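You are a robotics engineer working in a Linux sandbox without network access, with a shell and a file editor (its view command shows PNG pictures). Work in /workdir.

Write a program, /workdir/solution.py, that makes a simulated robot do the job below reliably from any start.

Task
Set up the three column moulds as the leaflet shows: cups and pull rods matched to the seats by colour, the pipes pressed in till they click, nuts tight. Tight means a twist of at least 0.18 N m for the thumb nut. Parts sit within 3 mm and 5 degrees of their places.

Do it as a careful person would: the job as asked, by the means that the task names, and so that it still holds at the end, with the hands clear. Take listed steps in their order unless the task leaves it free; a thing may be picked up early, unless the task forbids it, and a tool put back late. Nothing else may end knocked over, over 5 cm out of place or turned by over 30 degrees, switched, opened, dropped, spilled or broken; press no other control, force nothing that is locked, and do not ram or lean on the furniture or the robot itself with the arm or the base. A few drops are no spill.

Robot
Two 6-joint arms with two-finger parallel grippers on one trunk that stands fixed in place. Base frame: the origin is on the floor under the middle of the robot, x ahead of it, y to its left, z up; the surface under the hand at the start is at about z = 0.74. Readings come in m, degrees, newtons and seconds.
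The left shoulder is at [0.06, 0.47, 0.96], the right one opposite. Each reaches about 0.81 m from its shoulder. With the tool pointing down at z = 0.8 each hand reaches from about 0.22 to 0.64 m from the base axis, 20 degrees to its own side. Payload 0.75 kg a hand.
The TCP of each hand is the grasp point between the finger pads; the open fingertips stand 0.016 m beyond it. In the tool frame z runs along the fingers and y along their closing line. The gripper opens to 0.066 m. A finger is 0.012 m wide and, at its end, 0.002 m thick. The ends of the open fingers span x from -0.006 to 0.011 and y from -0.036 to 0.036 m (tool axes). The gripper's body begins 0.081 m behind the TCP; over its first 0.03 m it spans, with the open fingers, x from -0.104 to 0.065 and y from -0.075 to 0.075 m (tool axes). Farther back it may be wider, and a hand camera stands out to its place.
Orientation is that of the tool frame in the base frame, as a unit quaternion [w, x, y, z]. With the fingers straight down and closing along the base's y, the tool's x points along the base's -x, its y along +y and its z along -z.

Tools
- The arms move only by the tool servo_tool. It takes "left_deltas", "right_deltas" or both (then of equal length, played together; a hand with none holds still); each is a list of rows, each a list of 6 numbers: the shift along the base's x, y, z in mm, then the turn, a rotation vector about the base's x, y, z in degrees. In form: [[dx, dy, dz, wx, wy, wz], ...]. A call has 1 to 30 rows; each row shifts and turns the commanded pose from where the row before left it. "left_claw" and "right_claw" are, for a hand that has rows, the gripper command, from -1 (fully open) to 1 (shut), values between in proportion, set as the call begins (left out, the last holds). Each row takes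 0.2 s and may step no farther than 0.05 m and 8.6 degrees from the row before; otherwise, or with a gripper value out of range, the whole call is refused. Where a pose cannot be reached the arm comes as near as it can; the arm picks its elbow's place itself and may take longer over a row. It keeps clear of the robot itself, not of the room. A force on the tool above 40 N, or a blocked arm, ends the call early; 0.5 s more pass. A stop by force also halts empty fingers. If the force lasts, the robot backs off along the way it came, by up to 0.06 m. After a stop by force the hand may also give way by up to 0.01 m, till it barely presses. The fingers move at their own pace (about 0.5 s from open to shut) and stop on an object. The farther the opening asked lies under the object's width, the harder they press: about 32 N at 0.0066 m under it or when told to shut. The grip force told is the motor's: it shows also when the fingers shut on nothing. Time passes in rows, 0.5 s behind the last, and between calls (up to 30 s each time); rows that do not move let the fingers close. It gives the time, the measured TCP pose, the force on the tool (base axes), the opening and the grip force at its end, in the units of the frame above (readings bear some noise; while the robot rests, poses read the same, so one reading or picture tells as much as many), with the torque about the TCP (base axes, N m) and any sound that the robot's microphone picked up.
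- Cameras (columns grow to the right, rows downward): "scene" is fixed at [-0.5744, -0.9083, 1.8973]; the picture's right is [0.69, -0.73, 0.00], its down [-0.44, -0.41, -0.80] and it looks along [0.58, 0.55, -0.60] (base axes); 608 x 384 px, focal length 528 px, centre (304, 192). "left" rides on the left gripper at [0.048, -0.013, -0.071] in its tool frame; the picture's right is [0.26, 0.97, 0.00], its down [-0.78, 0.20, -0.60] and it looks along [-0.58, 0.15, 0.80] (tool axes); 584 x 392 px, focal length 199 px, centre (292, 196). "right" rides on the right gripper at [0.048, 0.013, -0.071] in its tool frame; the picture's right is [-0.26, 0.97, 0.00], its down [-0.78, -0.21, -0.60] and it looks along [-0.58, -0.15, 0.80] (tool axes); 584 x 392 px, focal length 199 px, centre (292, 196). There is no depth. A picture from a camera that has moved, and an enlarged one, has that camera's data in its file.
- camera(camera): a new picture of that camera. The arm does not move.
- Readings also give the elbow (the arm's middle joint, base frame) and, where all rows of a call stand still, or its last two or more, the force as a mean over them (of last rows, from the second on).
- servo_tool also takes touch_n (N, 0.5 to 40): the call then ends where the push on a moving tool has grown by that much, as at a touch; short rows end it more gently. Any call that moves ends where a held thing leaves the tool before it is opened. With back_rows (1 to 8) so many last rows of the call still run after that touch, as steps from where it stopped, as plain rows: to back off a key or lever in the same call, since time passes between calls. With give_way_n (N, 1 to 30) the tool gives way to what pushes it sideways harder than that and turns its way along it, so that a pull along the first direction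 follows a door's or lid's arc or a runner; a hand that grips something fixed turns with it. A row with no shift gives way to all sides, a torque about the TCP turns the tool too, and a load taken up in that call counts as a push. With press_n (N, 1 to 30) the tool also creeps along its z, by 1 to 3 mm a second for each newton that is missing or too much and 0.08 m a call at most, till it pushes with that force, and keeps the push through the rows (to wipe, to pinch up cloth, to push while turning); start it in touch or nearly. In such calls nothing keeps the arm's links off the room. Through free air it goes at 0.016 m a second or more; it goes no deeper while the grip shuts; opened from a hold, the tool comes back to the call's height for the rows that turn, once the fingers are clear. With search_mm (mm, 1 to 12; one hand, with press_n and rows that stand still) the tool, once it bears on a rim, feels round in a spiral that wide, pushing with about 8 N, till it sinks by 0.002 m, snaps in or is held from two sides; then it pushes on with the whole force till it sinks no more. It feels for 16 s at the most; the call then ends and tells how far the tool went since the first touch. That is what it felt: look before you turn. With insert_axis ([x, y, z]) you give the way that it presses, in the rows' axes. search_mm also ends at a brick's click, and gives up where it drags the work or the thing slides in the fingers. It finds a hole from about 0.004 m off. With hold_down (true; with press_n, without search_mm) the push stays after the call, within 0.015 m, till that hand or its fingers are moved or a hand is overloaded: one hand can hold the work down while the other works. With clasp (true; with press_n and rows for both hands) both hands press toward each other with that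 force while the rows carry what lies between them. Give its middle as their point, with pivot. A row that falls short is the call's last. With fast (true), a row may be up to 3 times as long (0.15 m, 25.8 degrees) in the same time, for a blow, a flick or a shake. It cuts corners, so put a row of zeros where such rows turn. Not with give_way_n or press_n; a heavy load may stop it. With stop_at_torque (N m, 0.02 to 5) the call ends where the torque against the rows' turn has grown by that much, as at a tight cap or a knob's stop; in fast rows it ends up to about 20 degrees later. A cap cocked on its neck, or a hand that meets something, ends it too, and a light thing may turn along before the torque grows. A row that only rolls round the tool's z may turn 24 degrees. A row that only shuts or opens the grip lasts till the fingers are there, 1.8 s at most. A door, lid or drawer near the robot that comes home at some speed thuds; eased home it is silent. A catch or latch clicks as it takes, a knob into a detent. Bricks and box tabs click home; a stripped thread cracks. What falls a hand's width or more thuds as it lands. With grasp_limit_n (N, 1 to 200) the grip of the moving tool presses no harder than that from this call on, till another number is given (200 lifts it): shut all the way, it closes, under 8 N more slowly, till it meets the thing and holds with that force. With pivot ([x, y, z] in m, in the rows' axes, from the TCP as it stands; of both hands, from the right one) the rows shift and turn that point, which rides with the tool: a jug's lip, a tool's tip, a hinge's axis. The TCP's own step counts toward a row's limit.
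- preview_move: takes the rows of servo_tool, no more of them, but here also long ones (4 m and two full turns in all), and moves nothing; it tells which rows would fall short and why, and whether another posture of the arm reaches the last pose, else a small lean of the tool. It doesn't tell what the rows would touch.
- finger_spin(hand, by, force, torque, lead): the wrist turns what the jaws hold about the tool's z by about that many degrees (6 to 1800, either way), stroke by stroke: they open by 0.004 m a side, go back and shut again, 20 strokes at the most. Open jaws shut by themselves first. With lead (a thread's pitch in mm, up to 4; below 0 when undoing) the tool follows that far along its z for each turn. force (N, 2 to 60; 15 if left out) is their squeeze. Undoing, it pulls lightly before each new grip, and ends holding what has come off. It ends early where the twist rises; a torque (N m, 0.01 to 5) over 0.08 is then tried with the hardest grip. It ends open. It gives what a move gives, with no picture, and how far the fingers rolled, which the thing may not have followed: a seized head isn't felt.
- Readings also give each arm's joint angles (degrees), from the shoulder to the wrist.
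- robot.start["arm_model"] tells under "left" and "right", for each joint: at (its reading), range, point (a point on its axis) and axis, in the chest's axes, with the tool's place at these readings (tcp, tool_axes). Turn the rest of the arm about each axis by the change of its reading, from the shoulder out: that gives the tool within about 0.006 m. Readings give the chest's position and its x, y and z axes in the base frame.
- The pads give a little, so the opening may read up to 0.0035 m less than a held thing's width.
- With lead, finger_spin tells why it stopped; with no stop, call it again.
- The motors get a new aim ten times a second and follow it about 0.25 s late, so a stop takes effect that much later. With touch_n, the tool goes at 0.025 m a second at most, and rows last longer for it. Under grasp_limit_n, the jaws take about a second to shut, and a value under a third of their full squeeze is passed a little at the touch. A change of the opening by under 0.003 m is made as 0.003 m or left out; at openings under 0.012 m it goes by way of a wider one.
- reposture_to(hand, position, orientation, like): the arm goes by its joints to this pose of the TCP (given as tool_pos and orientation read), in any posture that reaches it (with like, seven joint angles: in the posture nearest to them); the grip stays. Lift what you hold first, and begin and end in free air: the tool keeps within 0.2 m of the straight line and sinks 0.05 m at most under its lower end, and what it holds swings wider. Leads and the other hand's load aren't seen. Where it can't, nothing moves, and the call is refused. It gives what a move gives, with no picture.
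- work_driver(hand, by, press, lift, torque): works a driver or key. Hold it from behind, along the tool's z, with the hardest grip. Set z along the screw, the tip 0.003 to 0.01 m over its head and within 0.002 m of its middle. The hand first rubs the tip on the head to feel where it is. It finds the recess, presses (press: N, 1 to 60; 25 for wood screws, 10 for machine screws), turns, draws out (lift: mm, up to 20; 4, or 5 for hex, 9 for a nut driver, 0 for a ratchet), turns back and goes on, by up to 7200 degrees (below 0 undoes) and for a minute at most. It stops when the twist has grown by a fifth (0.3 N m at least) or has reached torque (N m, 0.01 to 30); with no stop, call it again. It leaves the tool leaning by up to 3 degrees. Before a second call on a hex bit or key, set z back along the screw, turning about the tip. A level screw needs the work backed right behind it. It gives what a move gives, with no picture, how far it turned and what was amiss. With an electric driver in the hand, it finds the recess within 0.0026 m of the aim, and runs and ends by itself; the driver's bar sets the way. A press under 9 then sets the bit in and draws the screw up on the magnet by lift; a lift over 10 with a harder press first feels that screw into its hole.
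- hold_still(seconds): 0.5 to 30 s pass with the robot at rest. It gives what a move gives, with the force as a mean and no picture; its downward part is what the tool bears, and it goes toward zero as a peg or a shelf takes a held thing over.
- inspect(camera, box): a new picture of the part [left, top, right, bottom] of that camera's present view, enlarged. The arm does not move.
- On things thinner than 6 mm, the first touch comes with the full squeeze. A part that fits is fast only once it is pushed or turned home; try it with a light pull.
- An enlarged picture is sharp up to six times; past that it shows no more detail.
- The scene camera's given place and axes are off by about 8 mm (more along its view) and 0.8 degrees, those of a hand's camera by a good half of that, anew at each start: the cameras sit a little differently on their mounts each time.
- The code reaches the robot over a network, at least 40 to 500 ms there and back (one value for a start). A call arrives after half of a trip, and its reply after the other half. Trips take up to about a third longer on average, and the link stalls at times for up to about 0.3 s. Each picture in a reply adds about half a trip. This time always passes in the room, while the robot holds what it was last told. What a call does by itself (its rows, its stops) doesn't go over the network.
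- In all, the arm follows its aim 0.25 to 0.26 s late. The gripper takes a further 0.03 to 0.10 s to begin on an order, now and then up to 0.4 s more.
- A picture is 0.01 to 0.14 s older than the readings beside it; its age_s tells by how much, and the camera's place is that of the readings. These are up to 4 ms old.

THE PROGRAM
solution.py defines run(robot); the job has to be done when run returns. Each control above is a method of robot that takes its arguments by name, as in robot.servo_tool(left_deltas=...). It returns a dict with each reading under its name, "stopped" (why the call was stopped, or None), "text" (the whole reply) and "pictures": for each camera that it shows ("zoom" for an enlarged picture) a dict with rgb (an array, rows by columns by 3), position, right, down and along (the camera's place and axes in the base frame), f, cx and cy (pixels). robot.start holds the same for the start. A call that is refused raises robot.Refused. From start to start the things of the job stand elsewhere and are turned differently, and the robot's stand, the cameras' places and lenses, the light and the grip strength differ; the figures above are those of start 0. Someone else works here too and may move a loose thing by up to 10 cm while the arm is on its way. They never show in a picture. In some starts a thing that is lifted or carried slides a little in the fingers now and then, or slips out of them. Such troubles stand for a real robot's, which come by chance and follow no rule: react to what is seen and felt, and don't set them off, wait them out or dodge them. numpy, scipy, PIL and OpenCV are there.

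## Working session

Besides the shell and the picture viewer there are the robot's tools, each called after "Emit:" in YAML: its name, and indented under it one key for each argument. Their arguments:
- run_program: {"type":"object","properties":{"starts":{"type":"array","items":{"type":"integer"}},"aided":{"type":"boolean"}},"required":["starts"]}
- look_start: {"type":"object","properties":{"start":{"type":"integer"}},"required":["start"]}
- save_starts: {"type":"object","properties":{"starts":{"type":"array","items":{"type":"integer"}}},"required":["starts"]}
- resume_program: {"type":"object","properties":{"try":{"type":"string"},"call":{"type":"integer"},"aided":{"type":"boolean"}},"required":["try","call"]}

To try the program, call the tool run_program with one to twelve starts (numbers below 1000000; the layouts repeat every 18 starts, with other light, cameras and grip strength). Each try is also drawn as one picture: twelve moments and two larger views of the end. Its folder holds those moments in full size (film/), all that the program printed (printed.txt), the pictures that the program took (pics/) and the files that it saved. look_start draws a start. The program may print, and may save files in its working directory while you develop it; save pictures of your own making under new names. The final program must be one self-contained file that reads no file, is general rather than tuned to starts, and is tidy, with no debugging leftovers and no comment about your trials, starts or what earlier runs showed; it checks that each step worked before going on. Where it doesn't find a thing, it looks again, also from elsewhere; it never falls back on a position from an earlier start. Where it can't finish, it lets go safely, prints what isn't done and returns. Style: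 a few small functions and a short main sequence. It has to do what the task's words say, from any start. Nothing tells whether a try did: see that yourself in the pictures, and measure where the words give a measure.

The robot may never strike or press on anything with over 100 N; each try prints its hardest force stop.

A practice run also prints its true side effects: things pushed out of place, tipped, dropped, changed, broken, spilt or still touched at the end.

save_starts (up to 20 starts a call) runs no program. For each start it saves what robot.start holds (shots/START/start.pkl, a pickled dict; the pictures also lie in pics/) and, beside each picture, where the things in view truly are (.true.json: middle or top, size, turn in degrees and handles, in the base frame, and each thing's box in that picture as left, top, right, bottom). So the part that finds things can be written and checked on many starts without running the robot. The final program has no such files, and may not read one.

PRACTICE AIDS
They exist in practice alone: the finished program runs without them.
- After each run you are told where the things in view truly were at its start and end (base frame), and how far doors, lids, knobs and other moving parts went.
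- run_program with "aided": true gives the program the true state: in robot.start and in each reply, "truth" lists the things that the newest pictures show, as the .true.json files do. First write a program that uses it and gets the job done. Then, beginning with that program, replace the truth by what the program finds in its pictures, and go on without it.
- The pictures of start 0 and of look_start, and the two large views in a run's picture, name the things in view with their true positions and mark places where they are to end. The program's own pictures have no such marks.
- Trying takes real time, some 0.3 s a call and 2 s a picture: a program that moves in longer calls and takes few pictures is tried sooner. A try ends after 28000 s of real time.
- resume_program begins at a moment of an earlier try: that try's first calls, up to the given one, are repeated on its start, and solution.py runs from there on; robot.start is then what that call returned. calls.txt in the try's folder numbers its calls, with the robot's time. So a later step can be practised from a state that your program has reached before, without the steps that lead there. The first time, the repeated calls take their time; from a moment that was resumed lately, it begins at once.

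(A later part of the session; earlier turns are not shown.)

```bash
cd /workdir; cat src/a_geom.py src/b_shape.py
```

```text
"""Sets up the three column moulds: cups, pipes, brace, thumb nuts, pull rods and collars.

Parts are found by fitting edge models to the hand cameras' pictures. One Kalman filter holds the
poses of all parts together with the errors of the arms and cameras, so every picture also
calibrates the robot. Lengths are in metres and angles in radians, but shapes are given in mm.
"""
import cv2
import numpy as np
from scipy.linalg import block_diag
from scipy.spatial import ConvexHull
from scipy.spatial.transform import Rotation

MM, DEG = 1e-3, np.pi / 180
X, Y, Z = 0, 1, 2
TABLE, TRAY = 0.740, 0.744
RNG = np.random.default_rng(0)
norm = np.linalg.norm


class Trouble(Exception):
    """A step did not work."""


# ---------------------------------------------------------------- poses

def pose(position=(0, 0, 0), axes=np.eye(3)):
    T = np.eye(4)
    T[:3, :3], T[:3, 3] = axes, position
    return T


def shift(x=0, y=0, z=0):
    return pose((x, y, z))


def turn(axis, angle):
    T, i, j = np.eye(4), (axis + 1) % 3, (axis + 2) % 3
    T[i, i] = T[j, j] = np.cos(angle)
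    T[j, i] = np.sin(angle)
    T[i, j] = -T[j, i]
    return T


def inv(T):
    return pose(-T[:3, 3] @ T[:3, :3], T[:3, :3].T)


def apply(T, points):
    return points @ T[:3, :3].T + T[:3, 3]


def from_twist(twist):
    return pose(twist[:3], cv2.Rodrigues(np.array(twist[3:], float))[0])


def to_twist(T):
    return np.r_[T[:3, 3], Rotation.from_matrix(T[:3, :3]).as_rotvec()]


def adjoint(T):
    A = np.zeros((6, 6))
    x, y, z = T[:3, 3]
    A[:3, :3] = A[3:, 3:] = T[:3, :3]
    A[:3, 3:] = np.array([[0, -z, y], [z, 0, -x], [-y, x, 0]]) @ T[:3, :3]
    return A


def spread(mm, deg):
    """Covariance of a pose from standard deviations, one for all three axes or one for each."""
    return np.diag(np.r_[np.full(3, MM) * mm, np.full(3, DEG) * deg] ** 2)


def about(T, cov):
    """A covariance that is given for a frame at pose T, as it holds for the origin."""
    return adjoint(T) @ cov @ adjoint(T).T


def tilt(T):
    return np.arccos(np.clip(T[Z, Z], -1, 1))


def heading(T):
    return np.arctan2(T[Y, X], T[X, X])


class Frame:
    """A pose relative to a parent frame, or to the room. All frames share one error covariance."""
    frames, cov = [], np.zeros((0, 0))

    def __init__(self, parent, nominal, cov):
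        self.parent, self.nominal, self.fix = parent, nominal, np.eye(4)
        self.slot = slice(len(Frame.cov), len(Frame.cov) + 6)
        Frame.frames.append(self)
        Frame.cov = block_diag(Frame.cov, cov)

    def pose(self):
        T = self.nominal @ self.fix
        return self.parent.pose() @ T if self.parent else T

    def jacobian(self, other):
        """How the errors of all frames show in this frame's pose as seen from the other."""
        J, back = np.zeros((6, len(Frame.cov))), inv(self.pose())
        for frame, sign in ((self, 1), (other, -1)):
            while frame:
                J[:, frame.slot] += sign * adjoint(back @ frame.pose())
                frame = frame.parent
        return J

    def loosen(self, cov, keep=1.0):
        """Adds uncertainty, and keeps only a share of the present error."""
        Frame.cov[self.slot] *= keep
        Frame.cov[:, self.slot] *= keep
        Frame.cov[self.slot, self.slot] += cov

    def put(self, parent, nominal, cov):
        self.parent, self.nominal, self.fix = parent, nominal, np.eye(4)
        self.loosen(cov, keep=0)

    @staticmethod
    def observe(J, change, before, after):
        """Takes in a fit that moved these relative poses by `change` and narrowed their covariance."""
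        gain = Frame.cov @ J.T @ np.linalg.inv(before)
        narrowing, errors = gain @ (before - after) @ gain.T, gain @ change
        Frame.cov = Frame.cov - (narrowing + narrowing.T) / 2
        for frame in Frame.frames:
            frame.fix = frame.fix @ from_twist(errors[frame.slot])


# ---------------------------------------------------------------- shapes

# The look of each material, and of an average background: log brightness, log R/G, log G/B.
MATERIALS = dict(background=(0, -.2, 0), unknown=(0, 0, 0), finger=(-1, 0, 0), wood=(0, .3, .35),
                 steel=(0, .1, 0), wire=(-.3, .1, 0), white=(.4, 0, 0), black=(-.6, 0, 0), glossy=(-.18, .1, -.17),
                 pink=(0, .6, -.2), yellow=(0, .3, .9), blue=(0, -.45, -.4))
CONTRAST = np.array(list(MATERIALS.values()))
BACKGROUND, UNKNOWN, FINGER, WOOD, RINGS, FAR = 0, 1, 2, 3, 9, 9.0


def segment(a, b, step):
    length = norm(b - a)
    n = max(2, int(length / step))
    return a + np.outer((np.arange(n) + .5) / n, b - a), np.tile((b - a) / length, (n, 1))


class Lathe:
    """A solid of revolution about z, from (radius, z) corners that run up its outer side."""

    def __init__(self, material, profile, x=0, y=0):
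        self.material = list(MATERIALS).index(material)
        self.profile, self.origin = np.array(profile) * MM, np.array([x, y, 0]) * MM
        r, z = self.profile.T
        self.centre = self.origin + [0, 0, (z.min() + z.max()) / 2]
        self.half = np.array([r.max(), np.ptp(z) / 2])
        self.radius = norm(self.half)

    def edges(self, eye, step):
        """Points and tangents of the corner circles, and of the outline as seen from the eye."""
        eye = eye - self.origin
        for r, z in np.unique(self.profile[self.profile[:, 0] > 0], axis=0):
            a = np.linspace(0, 2 * np.pi, max(12, int(2 * np.pi * r / step)), endpoint=False)
            cos, sin = np.cos(a), np.sin(a)
            yield self.origin + np.c_[r * cos, r * sin, 0 * a + z], np.c_[-sin, cos, 0 * a]
        for (r0, z0), (r1, z1) in zip(self.profile, self.profile[1:]):
            cos = (r0 + (r1 - r0) / (z1 - z0) * (eye[Z] - z0)) / norm(eye[:2]) if z1 > z0 else 1
            for side in (-1, 1) if abs(cos) < 1 else ():
                a = np.arctan2(eye[Y], eye[X]) + side * np.arccos(cos)
                ends = [self.origin + [r * np.cos(a), r * np.sin(a), z] for r, z in ((r0, z0), (r1, z1))]
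                yield segment(*ends, step)

    def cast(self, eye, rays):
        """Where each ray first hits, in ray lengths, and the z part of the normal there."""
        eye, (dx, dy, dz) = eye - self.origin, rays.T
        (r0, z0), (r1, z1) = self.profile[:-1].T[..., None], self.profile[1:].T[..., None]
        flat = z0 == z1
        slope = (r1 - r0) / np.where(flat, 1, z1 - z0)
        r = r0 + slope * (eye[Z] - z0)
        a = dx * dx + dy * dy - (slope * dz) ** 2
        b = dx * eye[X] + dy * eye[Y] - slope * r * dz
        root = np.sqrt(b * b - a * (eye[:2] @ eye[:2] - r * r))
        t = np.where(flat, (z0 - eye[Z]) / dz, (-b - np.sign(z1 - z0) * root) / a)
        r, z = np.hypot(eye[X] + t * dx, eye[Y] + t * dy), eye[Z] + t * dz
        t = np.where((np.where(flat, (r - r0) * (r - r1), (z - z0) * (z - z1)) < 0) & (t > 0), t, FAR)
        return t.min(0), ((r0 - r1) / np.hypot(r1 - r0, z1 - z0))[t.argmin(0), 0]

    def distance(self, points):
        d = points - self.centre
        return np.maximum(np.hypot(d[:, X], d[:, Y]) - self.half[0], abs(d[:, Z]) - self.half[1])


class Hull:
    """A convex solid, with (x, radius) holes along z."""

    def __init__(self, material, corners, holes=()):
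        self.material = list(MATERIALS).index(material)
        self.corners, self.holes = np.array(corners) * MM, np.reshape(holes, (-1, 2)) * MM
        self.centre = self.corners.mean(0)
        self.radius = norm(self.corners - self.centre, axis=1).max()
        self.planes = np.unique(ConvexHull(self.corners).equations.round(7), axis=0)
        on = abs(self.corners @ self.planes[:, :3].T + self.planes[:, 3]) < 1e-5
        self.lines = [(i, j) for i in range(len(on)) for j in range(i) if (on[i] & on[j]).sum() > 1]

    def edges(self, eye, step):
        for i, j in self.lines:
            yield segment(self.corners[i], self.corners[j], step)

    def cast(self, eye, rays):
        along = self.planes[:, :3] @ rays.T
        t = -(self.planes @ np.r_[eye, 1])[:, None] / along
        entries = np.where(along < 0, t, -FAR)
        near = entries.max(0)
        hit = (near > 0) & (near < np.where(along > 0, t, FAR).min(0))
        for x, r in self.holes:
            hit &= np.hypot(eye[X] + near * rays[:, X] - x, eye[Y] + near * rays[:, Y]) > r
        return np.where(hit, near, FAR), self.planes[entries.argmax(0), Z]

    def distance(self, points):
        return (points @ self.planes[:, :3].T + self.planes[:, 3]).max(1)


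def box(xs, ys, zs):
    return [(x, y, z) for x in xs for y in ys for z in zs]


SEAT_X = dict(pink=-72, yellow=0, blue=72)
POST_X, ROW_Y = (-137, 137), 3
BOARD_TOP, SEAT_FLOOR, RING_TOP, SHOULDER, STUD_TOP = 23, 24.5, 31, 105, 127
CUP_FLOOR, PIPE_STOP, CUP_HEIGHT, PIPE_LENGTH, ROD_LENGTH = 2.2, 3.7, 24, 120, 178
BRACE_THICK, SPIGOT, PITCH = 10, 10, 1


def shape(kind, colour):
    if kind == "base":
        ring = [(30.9, BOARD_TOP), (30.9, RING_TOP), (27.6, RING_TOP), (27.6, BOARD_TOP)]
        post = [(7, BOARD_TOP), (7, SHOULDER), (3, SHOULDER), (3, STUD_TOP), (0, STUD_TOP)]
        return ([Hull("wood", box((-155, 155), (-55, 55), (3.3, BOARD_TOP)))]
                + [Lathe(name, ring, x, ROW_Y) for name, x in SEAT_X.items()]
                + [Lathe("steel", post, x, ROW_Y) for x in POST_X])
    if kind == "brace":
        holes = [(x, 23) for x in SEAT_X.values()] + [(x, 3.3) for x in POST_X]
        return ([Hull("wood", box((-150, 150), (-29, 29), (0, BRACE_THICK)), holes)]
                + [Lathe("wood", [(r, BRACE_THICK), (r, 0)], x) for x, r in holes])
    if kind == "nut":
        octagon = [(14.4 * np.cos(a), 14.4 * np.sin(a), z) for a in np.arange(22.5, 360, 45) * DEG for z in (6, 18)]
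        return [Hull("glossy", octagon, [(0, 2.8)]), Lathe("glossy", [(2.8, 18), (2.8, 0), (9, 0), (9, 6)])]
    if kind == "rod":
        return [Lathe(colour, [(0, 0), (18, 0), (18, 5), (0, 5)]), Lathe("wire", [(2, 5), (2, 158)]),
                Lathe(colour, [(0, 158), (7.5, 158), (7.5, ROD_LENGTH), (0, ROD_LENGTH)])]
    if kind == "pipe":
        dim_bore = Lathe("unknown", [(0, 12), (19.9, 12), (19.9, PIPE_LENGTH - 12), (0, PIPE_LENGTH - 12)])
        return [Lathe(colour, [(20, 0), (22, 0), (22, PIPE_LENGTH), (20, PIPE_LENGTH), (20, 0)]), dim_bore]
    profiles = dict(
        cup=[(0, 0), (25.6, 0), (25.6, CUP_HEIGHT), (23.6, CUP_HEIGHT), (23.6, CUP_FLOOR), (0, CUP_FLOOR)],
        collar=[(14.7, 0), (17.5, 0), (17.5, SPIGOT), (23.8, SPIGOT), (28, 18), (28, 34), (24.8, 34),
                (24.8, 20), (14.7, 9.6), (14.7, 0)])
    return [Lathe(colour, profiles[kind])]


BODY = Hull("unknown", box((-104, 65), (-30, 30), (-81, -240)) + box((-35, 35), (-75, 75), (-81, -240)))


def hand_shape(opening):
    """A hand in the tool frame: the fingertips, whose outline is known, and masks for the rest."""
    tip = box((-1.4, 8.3), (0, 2.2), [16]) + box((-16.8, 17.7), (4.1, 20), [-28])
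    rest = box((-12, 19), (2, 20), [-13]) + box((-20, 33), (2, 34), [-36]) + box((-30, 26), (4, 44), [-80])
    return [Hull(material, [(x, side * (y + opening / MM / 2), z) for x, y, z in corners])
            for material, corners in (("finger", tip), ("unknown", rest)) for side in (-1, 1)] + [BODY]
```

```bash
cd /workdir; cat src/c_vision.py src/d_arm.py
```

```text
# ---------------------------------------------------------------- vision

SWELL, GRAIN = .3, 1.2
SEEN, FOUND = .35, .47
LEEWAYS = ((3, .72), (10, .55))


def sample(image, pixels):
    return cv2.remap(image, pixels.astype(np.float32), None, cv2.INTER_LINEAR)


class View:
    """A picture, with the frame of the camera that took it and the things that it may show."""

    def __init__(self, picture, camera, things):
        self.camera, self.things = camera, things
        self.f, self.centre = picture["f"], np.array([picture["cx"], picture["cy"]]) - .5
        self.size = np.array(picture["rgb"].shape[1::-1])
        self.rgb = cv2.GaussianBlur(picture["rgb"].astype(np.float32), (0, 0), .6)
        r, g, b = np.moveaxis(np.log(self.rgb + 10), 2, 0)
        self.tone = np.dstack([(r + g + b) / 3, r - g, g - b])
        self.gradients = {}

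    def project(self, points):
        return points[..., :2] / np.maximum(points[..., 2:], 5 * MM) * self.f + self.centre

    def normals(self, T, points, tangents):
        along = self.project(apply(T, points + 1e-5 * tangents)) - self.project(apply(T, points))
        return along[:, ::-1] * [-1, 1] / (norm(along, axis=1)[:, None] + 1e-12)

    def shows(self, points):
        pixels = self.project(points)
        return (points[..., Z] > 20 * MM) & ((pixels > 5) & (pixels < self.size - 6)).all(-1)

    def gradient(self, blur):
        if blur not in self.gradients:
            tone = cv2.GaussianBlur(self.tone, (0, 0), blur) * (2.5 * blur)
            self.gradients[blur] = np.gradient(tone, axis=1), np.gradient(tone, axis=0)
        return self.gradients[blur]

    def scene(self, without):
        back = inv(self.camera.pose())
        return [(thing, back @ thing.pose()) for thing in self.things if thing.known and thing is not without]

    def cast(self, scene, rays):
        """For each ray, the length, material and upward slope of what it meets in the scene."""
        depth, material, slope = np.full(len(rays), FAR), np.zeros(len(rays), int), np.zeros(len(rays))
        units, up = rays / norm(rays, axis=1)[:, None], self.camera.pose()[Z, :3]
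        for thing, T in scene:
            for solid in thing.solids:
                centre = apply(T, solid.centre)
                gap = centre @ centre - solid.radius ** 2
                near = np.flatnonzero(units @ centre > (np.sqrt(gap) if gap > 0 else -FAR))
                if len(near):
                    with np.errstate(all="ignore"):
                        t, normal = solid.cast(inv(T)[:3, 3], rays[near] @ T[:3, :3])
                    first = t < depth[near]
                    hit = near[first]
                    depth[hit], material[hit] = t[first], solid.material
                    slope[hit] = normal[first] * (up @ T[:3, Z]) * (solid.material != FINGER)
        return depth, material, slope

    def showing(self, materials):
        """A mask of the pixels where one of these materials is expected."""
        u, v = np.meshgrid(*((np.arange(2, size, 4) - centre) / self.f for size, centre in zip(self.size, self.centre)))
        material = self.cast(self.scene(None), np.c_[u.ravel(), v.ravel(), np.ones(u.size)])[1]
        mask = np.isin(material, materials).astype(np.float32).reshape(u.shape)
        return cv2.resize(mask, self.size.tolist())[..., None]


def agreement(gradients, pixels, normals, contrast):
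    """For each set of pixels, how well the picture's edges there agree with the expected ones."""
    steps = sum(np.einsum("mnk,nk->mn", sample(gradient, pixels), contrast * normal[:, None])
                for gradient, normal in zip(gradients, normals.T))
    return np.tanh(1.5 * steps).mean(1)


class Outline:
    """Points on the edges of a thing at pose T that a view shows, or would show if nothing were in the way.
    Details finer than `grain` are left out."""

    def __init__(self, view, thing, T, alone=False, grain=.3 * MM):
        self.view, self.T, eye = view, T, inv(T)[:3, 3]
        step = max(.7 * MM, 4 * norm(eye) / view.f)
        edges = [edge for solid in thing.solids if solid.material != UNKNOWN for edge in solid.edges(eye, step)]
        local, tangents = (np.concatenate(column) for column in zip(*edges))
        shown = view.shows(apply(T, local)) | alone
        local, tangents = local[shown], tangents[shown]
        points, normals = apply(T, local), view.normals(T, local, tangents)
        aside = np.c_[normals, 0 * normals[:, 0]] * grain / 2
        hits = view.cast([(thing, T)] + ([] if alone else view.scene(thing)), np.r_[points - aside, points + aside])
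        depth, material, slope = (hit.reshape(2, -1) for hit in hits)
        contrast = CONTRAST[material[1]] - CONTRAST[material[0]]
        contrast[:, 0] += .35 * (material[0] == material[1]) * (slope[1] - slope[0])
        keep = ((depth.max(0) > 1 - MM / points[:, Z]) & (norm(contrast, axis=1) > .15)
                & (material != UNKNOWN).all(0))
        self.local, self.tangents, self.normals = local[keep], tangents[keep], normals[keep]
        points, contrast = points[keep], contrast[keep]
        self.outward = np.clip(20 * (depth[1] - depth[0]), -1, 1)[keep]
        self.count, self.pixels = len(points), view.project(points)
        self.contrast = contrast / (contrast ** 2).sum(1)[:, None]
        self.scale = view.f / points[:, Z]
        J = (T[:2, :3] - (points[:, :2] / points[:, 2:])[..., None] * T[Z, :3]) * self.scale[:, None, None]
        self.J = np.concatenate([J, np.cross(self.local[:, None], J)], 2)

    def width(self, root):
        """How many pixels it moves under motions of this spread."""
        return np.sqrt(((self.J @ root) ** 2).sum((1, 2)).mean())

    def score(self, guesses, root, step):
        """How well the picture shows it after each of the motions `root @ guess`, which lie `step` apart."""
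        blur = 2 ** np.clip(np.round(np.log2(self.width(root) * step / 4)), 0, 3)
        some = slice(None, None, self.count // 120 + 1)
        moves = guesses @ (self.J[some].reshape(-1, 6) @ root).T
        pixels = self.pixels[some] + moves.reshape(len(guesses), -1, 2)
        return agreement(self.view.gradient(blur), pixels, self.normals[some], self.contrast[some])

    def match(self, reach):
        """For each point, how many pixels off the nearest fitting edge lies, and how well it fits."""
        offsets, along = np.arange(-reach - 2, reach + 2.01, .5), self.normals[:, None, ::-1] * [-1, 1]
        line = self.pixels[:, None] + offsets[:, None] * self.normals[:, None]
        rgb, tone = (sum(sample(image, np.clip(line + k * along, 0, self.view.size - 1)) for k in (-1, 0, 1)) / 3
                     for image in (self.view.rgb, self.view.tone))
        steep, offsets = norm(rgb[:, 3:-1] - rgb[:, 1:-3], axis=2), offsets[3:-3]
        before, here, after = steep[:, :-2], steep[:, 1:-1], steep[:, 2:]
        likeness = ((tone[:, 6:] - tone[:, :-6]) * self.contrast[:, None]).sum(2)
        weight = np.clip(2 * likeness, 0, 1) * (here >= before) * (here > after)
        offsets = offsets + np.clip((before - after) / np.minimum(before - 2 * here + after, -1e-6), -1, 1) / 4
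        best = np.arange(self.count), (weight * np.exp(-(offsets / reach) ** 2)).argmax(1)
        return offsets[best], weight[best]


class Fit:
    """The pose of a thing in one or two views. Its quality is the share of the outline that was found."""

    def __init__(self, views, thing, within=None):
        self.thing, self.quality = thing, 0.0
        outlines = [Outline(view, thing, inv(view.camera.pose()) @ thing.pose()) for view in views]
        self.outlines = [outline for outline in outlines if outline.count >= 12]
        self.count = sum(outline.count for outline in self.outlines)
        if not self.count:
            return
        starts = [inv(outline.T) for outline in self.outlines]
        self.J = np.concatenate([thing.jacobian(outline.view.camera) for outline in self.outlines])
        self.before = self.J @ Frame.cov @ self.J.T + block_diag(*[spread(.15, .1)] * len(starts))
        prior, self.change = np.linalg.inv(self.before), np.zeros(len(self.J))
        area = self.before if within is None else np.linalg.inv(prior + np.linalg.inv(within))
        for share, reach in ((1, 0), (1 / 16, 0), (0, 3), (0, 2), (0, 1.5)):
            if min(outline.count for outline in self.outlines) < 6:
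                return
            steps, found = (self.search(area * share), 0) if share else self.solve(reach, prior)
            poses = [outline.T @ from_twist(step) for outline, step in zip(self.outlines, steps.reshape(-1, 6))]
            self.change = np.concatenate([to_twist(start @ T) for start, T in zip(starts, poses)])
            if reach != 1.5 and steps.any():
                self.outlines = [Outline(outline.view, thing, T) for outline, T in zip(self.outlines, poses)]
        self.quality = found

    def search(self, cov, swarm=400):
        """The best small motion within the covariance, by a swarm of guesses that closes in."""
        root, n = np.linalg.cholesky(cov), len(cov)
        pairs = list(zip(self.outlines, root.reshape(-1, 6, n)))
        width = max(outline.width(rows) for outline, rows in pairs)
        guesses, step = np.r_[np.zeros((1, n)), RNG.normal(size=(2 * swarm, n)) * 1.2], 1.0
        while width * step > 1:
            score = np.average([outline.score(guesses, rows, step) for outline, rows in pairs], 0,
                               [min(outline.count, 75) for outline in self.outlines])
            best, step = guesses[np.argsort(.002 * (guesses ** 2).sum(1) - score)[:swarm // 20]], step * .6
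            jumps = RNG.normal(size=(swarm, n)) * RNG.uniform(.2, .9, (swarm, 1)) * step
            guesses = np.r_[best, np.repeat(best, 20, 0) + jumps]
        return root @ guesses[0]

    def solve(self, reach, prior):
        """Robust least squares on the nearest edges. Each view may show the outline a little too wide or narrow."""
        n, columns = len(prior), []
        for outline in self.outlines:
            noise = np.hypot(1, .3 * MM * outline.scale)
            offsets, weights = outline.match(reach * np.round(np.median(noise)))
            columns.append((np.einsum("nk,nkj->nj", outline.normals, outline.J) / noise[:, None],
                            (outline.outward / noise)[:, None], offsets / noise, weights,
                            np.full(outline.count, min(2, 150 / outline.count))))
        moves, swells, *rest = zip(*columns)
        J, (offsets, weights, worth) = np.c_[block_diag(*moves), block_diag(*swells)], map(np.concatenate, rest)
        prior, change = block_diag(prior, np.eye(n // 6) / SWELL ** 2), np.r_[self.change, np.zeros(n // 6)]
        step = np.zeros(len(prior))
        for _ in range(5):
            w = weights * worth / (1 + ((offsets - J @ step) * 2.5 / reach) ** 2) ** 2
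            cov = np.linalg.inv(J.T @ (J * w[:, None]) + prior)
            step = cov @ (J.T @ (w * offsets) - prior @ change)
        self.after = cov[:n, :n]
        self.swell = step[n:]  # dev
        return step[:n], np.average(weights * (abs(offsets - J @ step) < .8), weights=worth)

    def accept(self):
        Frame.observe(self.J, self.change, self.before, self.after)

    def pose(self):
        return self.thing.pose() @ from_twist(self.change[:6])

    def coverage(self):
        """The share of the thing's outline that nothing hides in the first view."""
        outline = self.outlines[0]
        return outline.count / Outline(outline.view, self.thing, outline.T, alone=True).count

    def merit(self):
        """The quality, less where the inside of the outline does not have the thing's colour."""
        material = self.thing.solids[0].material
        if not self.quality or material == WOOD:
            return self.quality
        outline, view, own = self.outlines[0], self.outlines[0].view, CONTRAST[material, 1:]
        ends = outline.pixels[RNG.integers(outline.count, size=(2, 600))]
        pixels = ends[0] + RNG.uniform(size=(600, 1)) * (ends[1] - ends[0])
        rays = np.c_[(pixels - view.centre) / view.f, np.ones(600)]
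        inside = view.cast([(self.thing, outline.T)] + view.scene(self.thing), rays)[1] == material
        hues = sample(view.tone, pixels[None])[0][inside, 1:]
        if norm(own) > .3:
            share = 2.5 * (hues @ own / norm(own) > np.maximum(.2, .8 * norm(hues, axis=1))).sum()
        else:
            share = 1.15 * (norm(hues, axis=1) < .17).sum()
        self.share = share / max(1, len(hues))  # dev
        return self.quality * min(1, share / len(hues) if len(hues) else 1) ** 2


def track(views, thing, leeways=()):
    """Fits a known thing to these views, with more leeway if it seems to have moved, and takes the fit in."""
    fit = Fit(views, thing)
    for mm, enough in leeways:
        if fit.count > 25 and fit.quality < enough:
            before = Frame.cov.copy()
            thing.stir(mm)
            wider = Fit(views, thing)
            if wider.quality > max(fit.quality + .12, FOUND):
                fit = wider
            else:
                Frame.cov = before
    if fit.quality > SEEN:
        fit.accept()
    return fit


def scan(view, mask, thing, rest, yaws, cell=.08):
    """Tries a thing in this resting pose all over the table. Gives the best scores with their poses."""
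    back, step, found = inv(view.camera.pose()), (3.2 if len(yaws) == 1 else 7) * MM, []
    ticks = np.arange(-cell / 2, cell / 2, step) + step / 2
    offsets = np.array(box(ticks, ticks, [0]))
    for centre in box(np.arange(.26, .72, cell), np.arange(-.52, .56, cell), [0]):
        middle = apply(back, centre + rest[:3, 3])
        if view.shows(middle + offsets @ back[:3, :3].T).any():
            outline = Outline(view, thing, back @ pose(centre) @ rest, alone=True, grain=step * GRAIN)
            some = slice(None, None, outline.count // 70 + 1)
            blur = 2 ** np.clip(np.round(np.log2(.5 * step * view.f / middle[Z])), 0, 3)
            gradients = [gradient * mask for gradient in view.gradient(blur)]
            for yaw in yaws:
                T = pose(centre) @ turn(Z, yaw) @ rest
                pixels = view.project(apply(back @ T, outline.local[some]) + (offsets @ back[:3, :3].T)[:, None])
                normals = view.normals(back @ T, outline.local[some], outline.tangents[some])
                scores = agreement(gradients, pixels, normals, outline.contrast[some])
                found.append((scores.max(), pose(offsets[scores.argmax()]) @ T))
    return sorted(found, key=lambda option: -option[0])


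# ---------------------------------------------------------------- arms

UPPER_ARM, FOREARM, HAND, FULL_OPENING = 0.30594, 0.3, 0.1997, 0.066
SHOULDERS = dict(left=np.array([.06, .47, .96]), right=np.array([.06, -.47, .96]))
JOINTS = ((Z, 0), (Y, 0), (Y, UPPER_ARM), (Z, FOREARM), (Y, 0), (Z, 0))
SAG = np.array([0, -.8, -.45, 0, -.25, 0]) * DEG
PLAY = np.array([.2, .6, .1, 0, 0, 0]) * DEG
STILL = [0.0] * 6
STIFFNESS = np.array([80, 240, 250, 25, 50, 15])


def links(q):
    return [shift(z=length) @ turn(axis, angle) for (axis, length), angle in zip(JOINTS, q)]


def forward(side, q):
    return np.linalg.multi_dot([pose(SHOULDERS[side]), *links(q), shift(z=HAND)])


def inverse(side, T):
    x, y, z = T[:3, 3] - HAND * T[:3, Z] - SHOULDERS[side]
    elbow = np.arccos(np.clip((x * x + y * y + z * z - UPPER_ARM ** 2 - FOREARM ** 2) / (2 * UPPER_ARM * FOREARM), -1, 1))
    swing = np.arctan2(y, x)
    lift = np.arctan2(np.hypot(x, y), z) - np.arctan2(FOREARM * np.sin(elbow), UPPER_ARM + FOREARM * np.cos(elbow))
    W = (turn(Z, swing) @ turn(Y, lift + elbow)).T @ T
    return np.array([swing, lift, elbow, np.arctan2(W[Y, Z], W[X, Z]), np.arccos(np.clip(W[Z, Z], -1, 1)),
                     np.arctan2(W[Z, Y], -W[Z, X])])


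def read_pose(reply, side):
    return pose(reply[side + "_tool_pos"], Rotation.from_quat(np.roll(reply[side + "_orientation"], -1)).as_matrix())


def camera_pose(picture):
    axes = np.c_[picture["right"], picture["down"], picture["along"]]
    return pose(picture["position"], Rotation.from_matrix(axes).as_matrix())


class Linkage:
    """The chain of frames from the shoulder to the tool, its camera and its fingers."""

    def __init__(self, start, side):
        self.side, self.opening = side, None
        self.chain = [Frame(None, pose(SHOULDERS[side]), spread(6, .7))]
        for (axis, _), deg in zip(JOINTS, (1, 1, 1, 2, 2, 2)):
            self.chain.append(Frame(self.chain[-1], np.eye(4), spread(.3, np.where(np.arange(3) == axis, deg, .05))))
        self.tool = Frame(self.chain[-1], shift(z=HAND), spread(.5, .12))
        mount = inv(read_pose(start, side)) @ camera_pose(start["pictures"][side])
        self.camera = Frame(self.tool, mount, spread((3, 3, 6), .6))
        self.fingers = Frame(self.tool, np.eye(4), spread(.4, .4))
        self.fingers.known, self.fingers.kind = True, "fingers"
        self.q = inverse(side, read_pose(start, side))
        self.sense(read_pose(start, side), start[side + "_opening"])

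    def sense(self, T, opening):
        """Takes in a read pose. The tool's small unmodelled error fades with the way gone."""
        q = inverse(self.side, T)
        keep = np.exp(-norm(q - self.q) / (25 * DEG))
        self.tool.loosen(spread(.5, .12) * (1 - keep ** 2), keep)
        self.tool.fix, self.q = from_twist(to_twist(self.tool.fix) * keep), q
        for frame, link in zip(self.chain[1:], links(q)):
            frame.nominal = link
        if self.opening is None or abs(opening - self.opening) > .15 * MM:
            self.opening, self.fingers.solids = opening, hand_shape(opening)

    def true_pose(self, q):
        nominal = [self.chain[0].nominal, *links(q), self.tool.nominal]
        return np.linalg.multi_dot([T @ frame.fix for T, frame in zip(nominal, self.chain + [self.tool])])

    def joints(self, T, rounds=3):
        """The joint readings at which the tool truly is at T."""
        aim = T
        for _ in range(rounds):
            q = inverse(self.side, aim)
            aim = T @ inv(self.true_pose(q)) @ forward(self.side, q)
        return inverse(self.side, aim)


class Arm(Linkage):
    """Moves by joint angles, with each joint's command led by the friction it has to overcome."""

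    def __init__(self, robot, side):
        super().__init__(robot.start, side)
        self.robot, self.held, self.reply, self.heard = robot, None, robot.start, ""
        self.command = self.q + SAG
        self.lens = {key: robot.start["pictures"][side][key] for key in ("f", "cx", "cy")}

    def rows_to(self, command):
        start, self.command = self.command, command
        for n in range(1, 200):
            poses = [forward(self.side, q) for q in np.linspace(start, command, n + 1)]
            rows = np.array([np.r_[(B - A)[:3, 3] / MM, to_twist(B @ inv(A))[3:] / DEG] for A, B in zip(poses, poses[1:])])
            if norm(rows[:, :3], axis=1).max() < 40 and norm(rows[:, 3:], axis=1).max() < 8:
                break
        return rows.tolist()

    def send(self, rows, opening=None):
        claw = {} if opening is None else {self.side + "_claw": float(1 - 2 * opening / FULL_OPENING)}
        for i in range(0, len(rows), 30):
            self.reply = self.robot.servo_tool(**{self.side + "_deltas": rows[i:i + 30]}, **claw)
            self.sense(read_pose(self.reply, self.side), self.reply[self.side + "_opening"])
            self.heard += str(self.reply.get("heard") or "")
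            if self.reply["stopped"]:
                self.command = self.q + SAG
                raise Trouble(f"the {self.side} arm was stopped: {self.reply['stopped']}")

    def follow(self, path, opening=None, wait=0, gently=True, touching=False):
        """Goes through joint readings. In free air the command's offset is learnt from the end pose."""
        rows, q, slack = [STILL] * wait, self.q, np.clip(self.command - self.q - SAG, -PLAY, PLAY)
        for goal in path:
            q, slack = goal, np.clip(slack + 5 * (goal - q), -PLAY, PLAY)
            rows += self.rows_to(q + SAG + slack)
        while gently and norm(rows[-1][:3]) + 3 * norm(rows[-1][3:]) > .12:
            rows += np.outer((.45, .55), rows.pop()).tolist()
        self.send(rows, opening)
        if not touching:
            self.command += (.6 if gently else 1) * (self.q + SAG + slack - self.command)

    def line(self, start, end, step):
        """Joint readings along a straight line between two true poses of the tool."""
        twist = to_twist(inv(start) @ end)
        n = int(max(norm(twist[:3]) / step, norm(twist[3:]) / (6 * DEG))) + 1
        return [self.joints(start @ from_twist(twist * (k + 1) / n)) for k in range(n)]

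    def slide(self, T, step=8 * MM, **options):
        self.follow(self.line(self.tool.pose(), T, step), **options)

    def rise(self, z, step=8 * MM, **options):
        self.slide(shift(z=z) @ self.tool.pose(), step, **options)

    def rates(self, point):
        """How a point of the tool moves with each joint."""
        places = np.array([apply(self.true_pose(self.q + step), point) for step in np.eye(7, 6) * 1e-6])
        return (places[:6] - places[6]).T * 1e6

    def settle(self, T, point, across, below, above):
        """Corrects the pose until this point of the tool is where it belongs. The wrist does the fine work."""
        for tries in range(7):
            miss = apply(self.tool.pose(), point) - apply(T, point)
            twisted = norm(to_twist(inv(T) @ self.tool.pose())[3:])
            rough = norm(miss[:2]) > 3 * MM or miss[Z] > above or twisted > 1.5 * DEG
            if miss[Z] < -below or rough and tries < 4:
                self.follow([self.joints(T)])
            elif norm(miss[:2]) > across:
                nudge = np.linalg.solve(self.rates(point)[:2, 3:5], .85 * miss[:2])
                self.follow([self.q - np.r_[0, 0, 0, np.clip(nudge, -2 * DEG, 2 * DEG), 0]])
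            else:
                break

    def push(self, q, point, force):
        """Sends the joints so far past q that this point of the tool presses straight down."""
        goal = q + SAG - force * self.rates(point)[Z] / STIFFNESS
        rows = [row for command in np.linspace(self.command, goal, 4)[1:] for row in self.rows_to(command)]
        self.send(rows + [STILL] * 2)

    def twist(self):
        """The torque about the tool's own axis."""
        return self.reply[self.side + "_torque"] @ self.tool.pose()[:3, Z]

    def grip(self, opening):
        self.send([STILL] * 3, opening)

    def holding(self):
        return self.held and self.opening > self.held.width / 2

    def photograph(self, points=None):
        """A picture from the hand's camera, enlarged to just show these points."""
        size = 2 * np.array([self.lens["cx"], self.lens["cy"]])
        zoom = 1
        if points is not None:
            x, y, z = apply(inv(self.camera.pose()), points).T
            pixels = np.clip(size / 2 + self.lens["f"] * np.c_[x, y] / np.maximum(z, MM)[:, None], 0, size)
            zoom = np.clip((size / (1.25 * np.ptp(pixels, axis=0) + 12)).min(), 1, 6)
        if zoom < 1.2:
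            picture = self.robot.camera(camera=self.side)["pictures"][self.side]
        else:
            half = size / 2 / zoom
            centre = np.clip((pixels.min(0) + pixels.max(0)) / 2, half, size - half)
            area = np.r_[centre - half, centre + half].round().astype(int).tolist()
            picture = self.robot.inspect(camera=self.side, box=area)["pictures"]["zoom"]
        self.sense(camera_pose(picture) @ inv(self.camera.nominal), self.opening)
        return picture
```

```bash
cd /workdir; cat src/e_plan.py
```

```text
# ---------------------------------------------------------------- parts and planning

# For each kind: the width between the fingers, and the heights at which their pads take it from above and from below.
GRIPS = dict(cup=(51.2, 18, 9), pipe=(44, 108, 108), brace=(58, 9, 9), nut=(26.6, 15, 9), rod=(15, 168, 168),
             collar=(56, 27, 23))
PAD = np.array([3, 0, 9]) * MM
LOWEST = np.array([-100, -80, 18, -150, 22, -170]) * DEG
HIGHEST = np.array([120, 78, 150, 150, 121, 170]) * DEG


class Part(Frame):
    """A part, with its origin at its foot. `give` is how its pose may change for each mm that it is pushed."""

    def __init__(self, kind, colour):
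        super().__init__(None, np.eye(4), spread(0, 0))
        self.kind, self.colour, self.solids = kind, colour, shape(kind, colour)
        self.name = f"{colour} {kind}" if colour in SEAT_X else kind
        self.known = self.upset = self.clicked = False
        self.home = self.goal = self.place = None
        self.width, *self.grip_heights = np.array(GRIPS.get(kind, (0, 0, 0))) * MM
        self.cloud = np.concatenate([points for solid in self.solids
                                     for points, _ in solid.edges(np.array([1., 0, 0]), 15 * MM)])
        self.height, self.give = self.cloud[:, Z].max(), spread(0, 0)
        self.tried = np.zeros(2 * len(self.grips()))

    def middle(self):
        return apply(self.pose(), np.array([0, 0, self.height / 2]))

    def points(self):
        return apply(self.pose(), self.cloud)

    def flip(self):
        return shift(z=self.height) @ turn(X, np.pi)

    def rests(self):
        """The ways in which it may rest on a level surface, each with the headings that make a difference."""
        if self.kind in ("base", "brace"):
            return [(np.eye(4), np.arange(0, 360 if self.kind == "base" else 180, 5) * DEG)]
        T = turn(X, (93.6 if self.kind == "rod" else 90) * DEG) @ shift(z=-self.height / 2)
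        lying = shift(z=-apply(T, self.cloud)[:, Z].min()) @ T
        step = 9 if self.height > .1 else 20
        rests = [(np.eye(4), [0]), (lying, np.arange(0, 180 if self.kind == "pipe" else 360, step) * DEG)]
        return rests + [(self.flip(), [0])] * int(self.height < .1)

    def lay(self, T):
        """Assumes that it rests somewhere near T. Gives the covariance of a close search."""
        lift, slant = dict(base=(.3, .1), nut=(3, 10)).get(self.kind, (4, 5) if self.upset else (2.5, 1))
        level, swing = shift(z=self.height / 2) @ pose(axes=T[:3, :3].T), 15 if self.height < .1 else 4
        self.put(None, T, about(level, spread((50, 50, lift), (slant, slant, 20))))
        self.give = about(level, spread((1, 1, lift / 20), (slant / 10, slant / 10, .3 if self.kind == "base" else .7)))
        return about(level, spread((5, 5, 99), (99, 99, 4 if self.kind == "brace" else swing)))

    def hang(self, parent, T, give, mm):
        """Assumes that it is at T on this parent, to within so many mm."""
        self.put(parent, T, give * mm ** 2)
        self.give, self.known = give, True

    def lose(self):
        self.put(None, self.pose(), spread(0, 0))
        self.known, self.upset = False, True

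    def stir(self, mm):
        """Allows for its having been pushed by about this much, along with what it stands on."""
        self.loosen(self.give * mm ** 2)
        if isinstance(self.parent, Part):
            self.parent.stir(mm)

    def gape(self):
        return min(FULL_OPENING, self.width + 18 * MM)

    def spins(self):
        """The turns about its axis that leave it the same."""
        return np.arange(0, 360, dict(brace=180, nut=45).get(self.kind, 15)) * DEG

    def grips(self):
        """Poses of the tool on the part, with the lean of each."""
        most = dict(brace=72, pipe=96, rod=96).get(self.kind, 168)
        offsets = np.arange(-72, 73, 18) * MM if self.kind == "brace" else [0]
        return [(lean * DEG, shift(x, 0, self.grip_heights[abs(lean) > 90]) @ turn(Y, np.pi - lean * DEG) @ pose(-PAD))
                for lean in range(-most, most + 1, 12) for x in offsets]


class Place:
    """Where a part goes: a pose on the part at another place, or on the table.

    In mm over that pose: `entry` is the rim that the foot has to pass, `over` anything higher that is in
    the way, and `slack` how high the part may stay. `play` is how far it may lie to the side.
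    """

    def __init__(self, on, nominal, parts=(), entry=0, over=0, slack=0, play=2):
        self.on, self.nominal, self.parts, self.part = on, nominal, parts, None
        self.entry, self.over, self.slack, self.play = np.array([entry, max(entry, over), slack, play]) * MM
        self.spin, self.aside = 0, np.zeros(2)

    def pose(self):
        return self.on.part.pose() @ self.nominal if self.on else self.nominal

    def aim(self, arm, z, T=np.eye(4)):
        """The tool's pose that holds its part this high over the place."""
        return shift(*self.aside, z) @ self.pose() @ T @ turn(Z, self.spin) @ inv(arm.held.pose()) @ arm.tool.pose()

    def height(self, part):
        return (part.pose() - self.pose())[Z, 3]

    def distance(self, part):
        """How far the part's middle lies beside the place's axis."""
        return norm(apply(inv(self.pose()), part.middle())[:2])

    def holds(self, part, aside):
        return (tilt(inv(self.pose()) @ part.pose()) < 5 * DEG and self.distance(part) < aside
                and -5 * MM < self.height(part) < self.slack + 3 * MM)


def hand_balls(opening):
    """The hand as balls (x, y, z, radius) in the tool frame."""
    d = np.linspace(0, 96, 13)
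    xs = (-1.4 - .33 * d, 3.5 - .05 * d, np.minimum(8.3 + .21 * d + 14 * (d > 35), 32))
    ys = (opening / MM / 2 + .09 * d, opening / MM / 2 + 2.2 + .41 * d)
    fingers = [np.c_[x, side * y, 16 - d, 0 * d] for x in xs for y in ys for side in (-1, 1)]
    blocks = ((box((-20, 0, 20), np.linspace(-63, 63, 8), (-93, -118)), 13),
              (box(np.linspace(-92, 53, 9), (-15, 15), (-93, -122)), 13),
              (box([48], (-15, 0, 15), [-76]), 12), (box([0], [0], (-150, -175, -200)), 45))
    return np.concatenate(fingers + [np.c_[centres, np.full(len(centres), r)] for centres, r in blocks]) * MM


def strain(q):
    """How awkward a posture is: stretched, near the wrist's singularity or twisted."""
    if (q < LOWEST).any() or (q > HIGHEST).any():
        return np.inf
    _, _, elbow, twist, bend, roll = q / DEG
    return (max(0, 45 - elbow) / 10) ** 2 + (max(0, 40 - bend) / 15) ** 2 + (twist / 60) ** 2 + (roll / 300) ** 2


class Room:
    """What the hands have to keep clear of."""

    def __init__(self, parts, without=None):
        self.solids = [(solid, inv(part.pose()), apply(part.pose(), solid.centre)) for part in parts
                       if part.known and part is not without or part.kind == "base" for solid in part.solids
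                       if part.kind != "base" or solid.material < RINGS]
        self.back = max(parts[0].middle()[X], .45) + .15

    def clearance(self, arm, T, q, balls):
        elbow = apply(pose(SHOULDERS[arm.side]) @ turn(Z, q[0]) @ turn(Y, q[1]), np.array([0, 0, UPPER_ARM]))
        points = np.r_[apply(T, balls[:, :3]), np.linspace(T[:3, 3] - HAND * T[:3, Z], elbow, 8)]
        radii = np.r_[balls[:, 3], np.full(8, .04)]
        behind = self.back + .25 * (points[:, Z] - TABLE) - points[:, X] + np.maximum(0, abs(points[:, Y]) - .25)
        above = (points[:, Z] - radii).min() - TRAY
        gap = min(.04, min(above, 3 * above) + 8 * MM, (behind - radii).min())
        low, high = (points - radii[:, None]).min(0), (points + radii[:, None]).max(0)
        for solid, back, centre in self.solids:
            if norm(centre - np.clip(centre, low, high)) - solid.radius < gap:
                gap = min(gap, (solid.distance(apply(back, points)) - radii).min())
        return gap

    def best_spin(self, arm, place, spins, grip, opening, rise):
        """The cost and the spin of the best way to hold this grip at a place and up to `rise` above."""
        options = []
        for spin in spins:
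            T = place @ turn(Z, spin) @ grip
            if T[Z, Z] < -.2 and abs(T[Z, Y]) < .3 and abs(np.clip(q := inverse(arm.side, T), LOWEST, HIGHEST) - q).max() < .25:
                poses = [shift(z=z) @ T for z in (0, rise / 2, rise)]
                qs = [arm.joints(T, 1) for T in poses]
                options.append((max(map(strain, qs)) + 30 * T[Z, Y] ** 2 + T[Z, Z] + 1, spin, poses, qs))
        best, balls = (np.inf, None), hand_balls(opening) if options else None
        for cost, spin, poses, qs in sorted(options, key=lambda option: option[0]):
            if cost < best[0]:
                gap = min(self.clearance(arm, T, q, balls) for T, q in zip(poses, qs))
                best = min(best, (cost + (max(0, 12 - gap / MM) / 4) ** 2 if gap > -2 * MM else np.inf, spin),
                           key=lambda option: option[0])
        return best

    def path(self, arm, goal, balls):
        """Joint readings that lead to the goal: straight, or up, across and down, or by a point drawn at random."""
        def gap(q):
            return self.clearance(arm, arm.true_pose(q), q, balls)

        def moved(q, way):
            T = pose(way) @ forward(arm.side, q)
            wrist = T[:3, 3] - HAND * T[:3, Z] - SHOULDERS[arm.side]
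            T[:2, 3] -= wrist[:2] * max(0, 1 - np.sqrt(max(.01, .596 ** 2 - wrist[Z] ** 2)) / norm(wrist[:2]))
            return np.clip(inverse(arm.side, T), LOWEST, HIGHEST)

        def ways():
            heights = np.array([forward(arm.side, q)[Z, 3] for q in (arm.q, goal)])
            yield [goal]
            for rises in heights.max() + np.arange(0, .25, .03)[:, None] - heights:
                yield [moved(q, (0, 0, z)) for q, z in zip((arm.q, goal), rises)] + [goal]
            for _ in range(60):
                first, last = (moved(q, RNG.uniform((-.02, -.02, 0), (.01, .02, .12))) for q in (arm.q, goal))
                yield [first, moved(first + RNG.uniform() * (last - first), RNG.uniform((-.2, -.05, -.03), (0, .05, .15))), last, goal]

        best, enough = (-np.inf, None), min(.025, gap(arm.q) - 3 * MM, gap(goal) - 3 * MM)
        for count, path in enumerate(ways()):
            least = np.inf
            for a, b in zip([arm.q] + path, path):
                for q in np.linspace(a, b, int(abs(b - a).max() / (3 * DEG)) + 2)[1:]:
                    least = min(least, gap(q)) if least > best[0] else least
            best = max(best, (least, path), key=lambda option: option[0])
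            if best[0] >= min(enough, .025 if count < 9 else .015):
                break
        return best[1]
```

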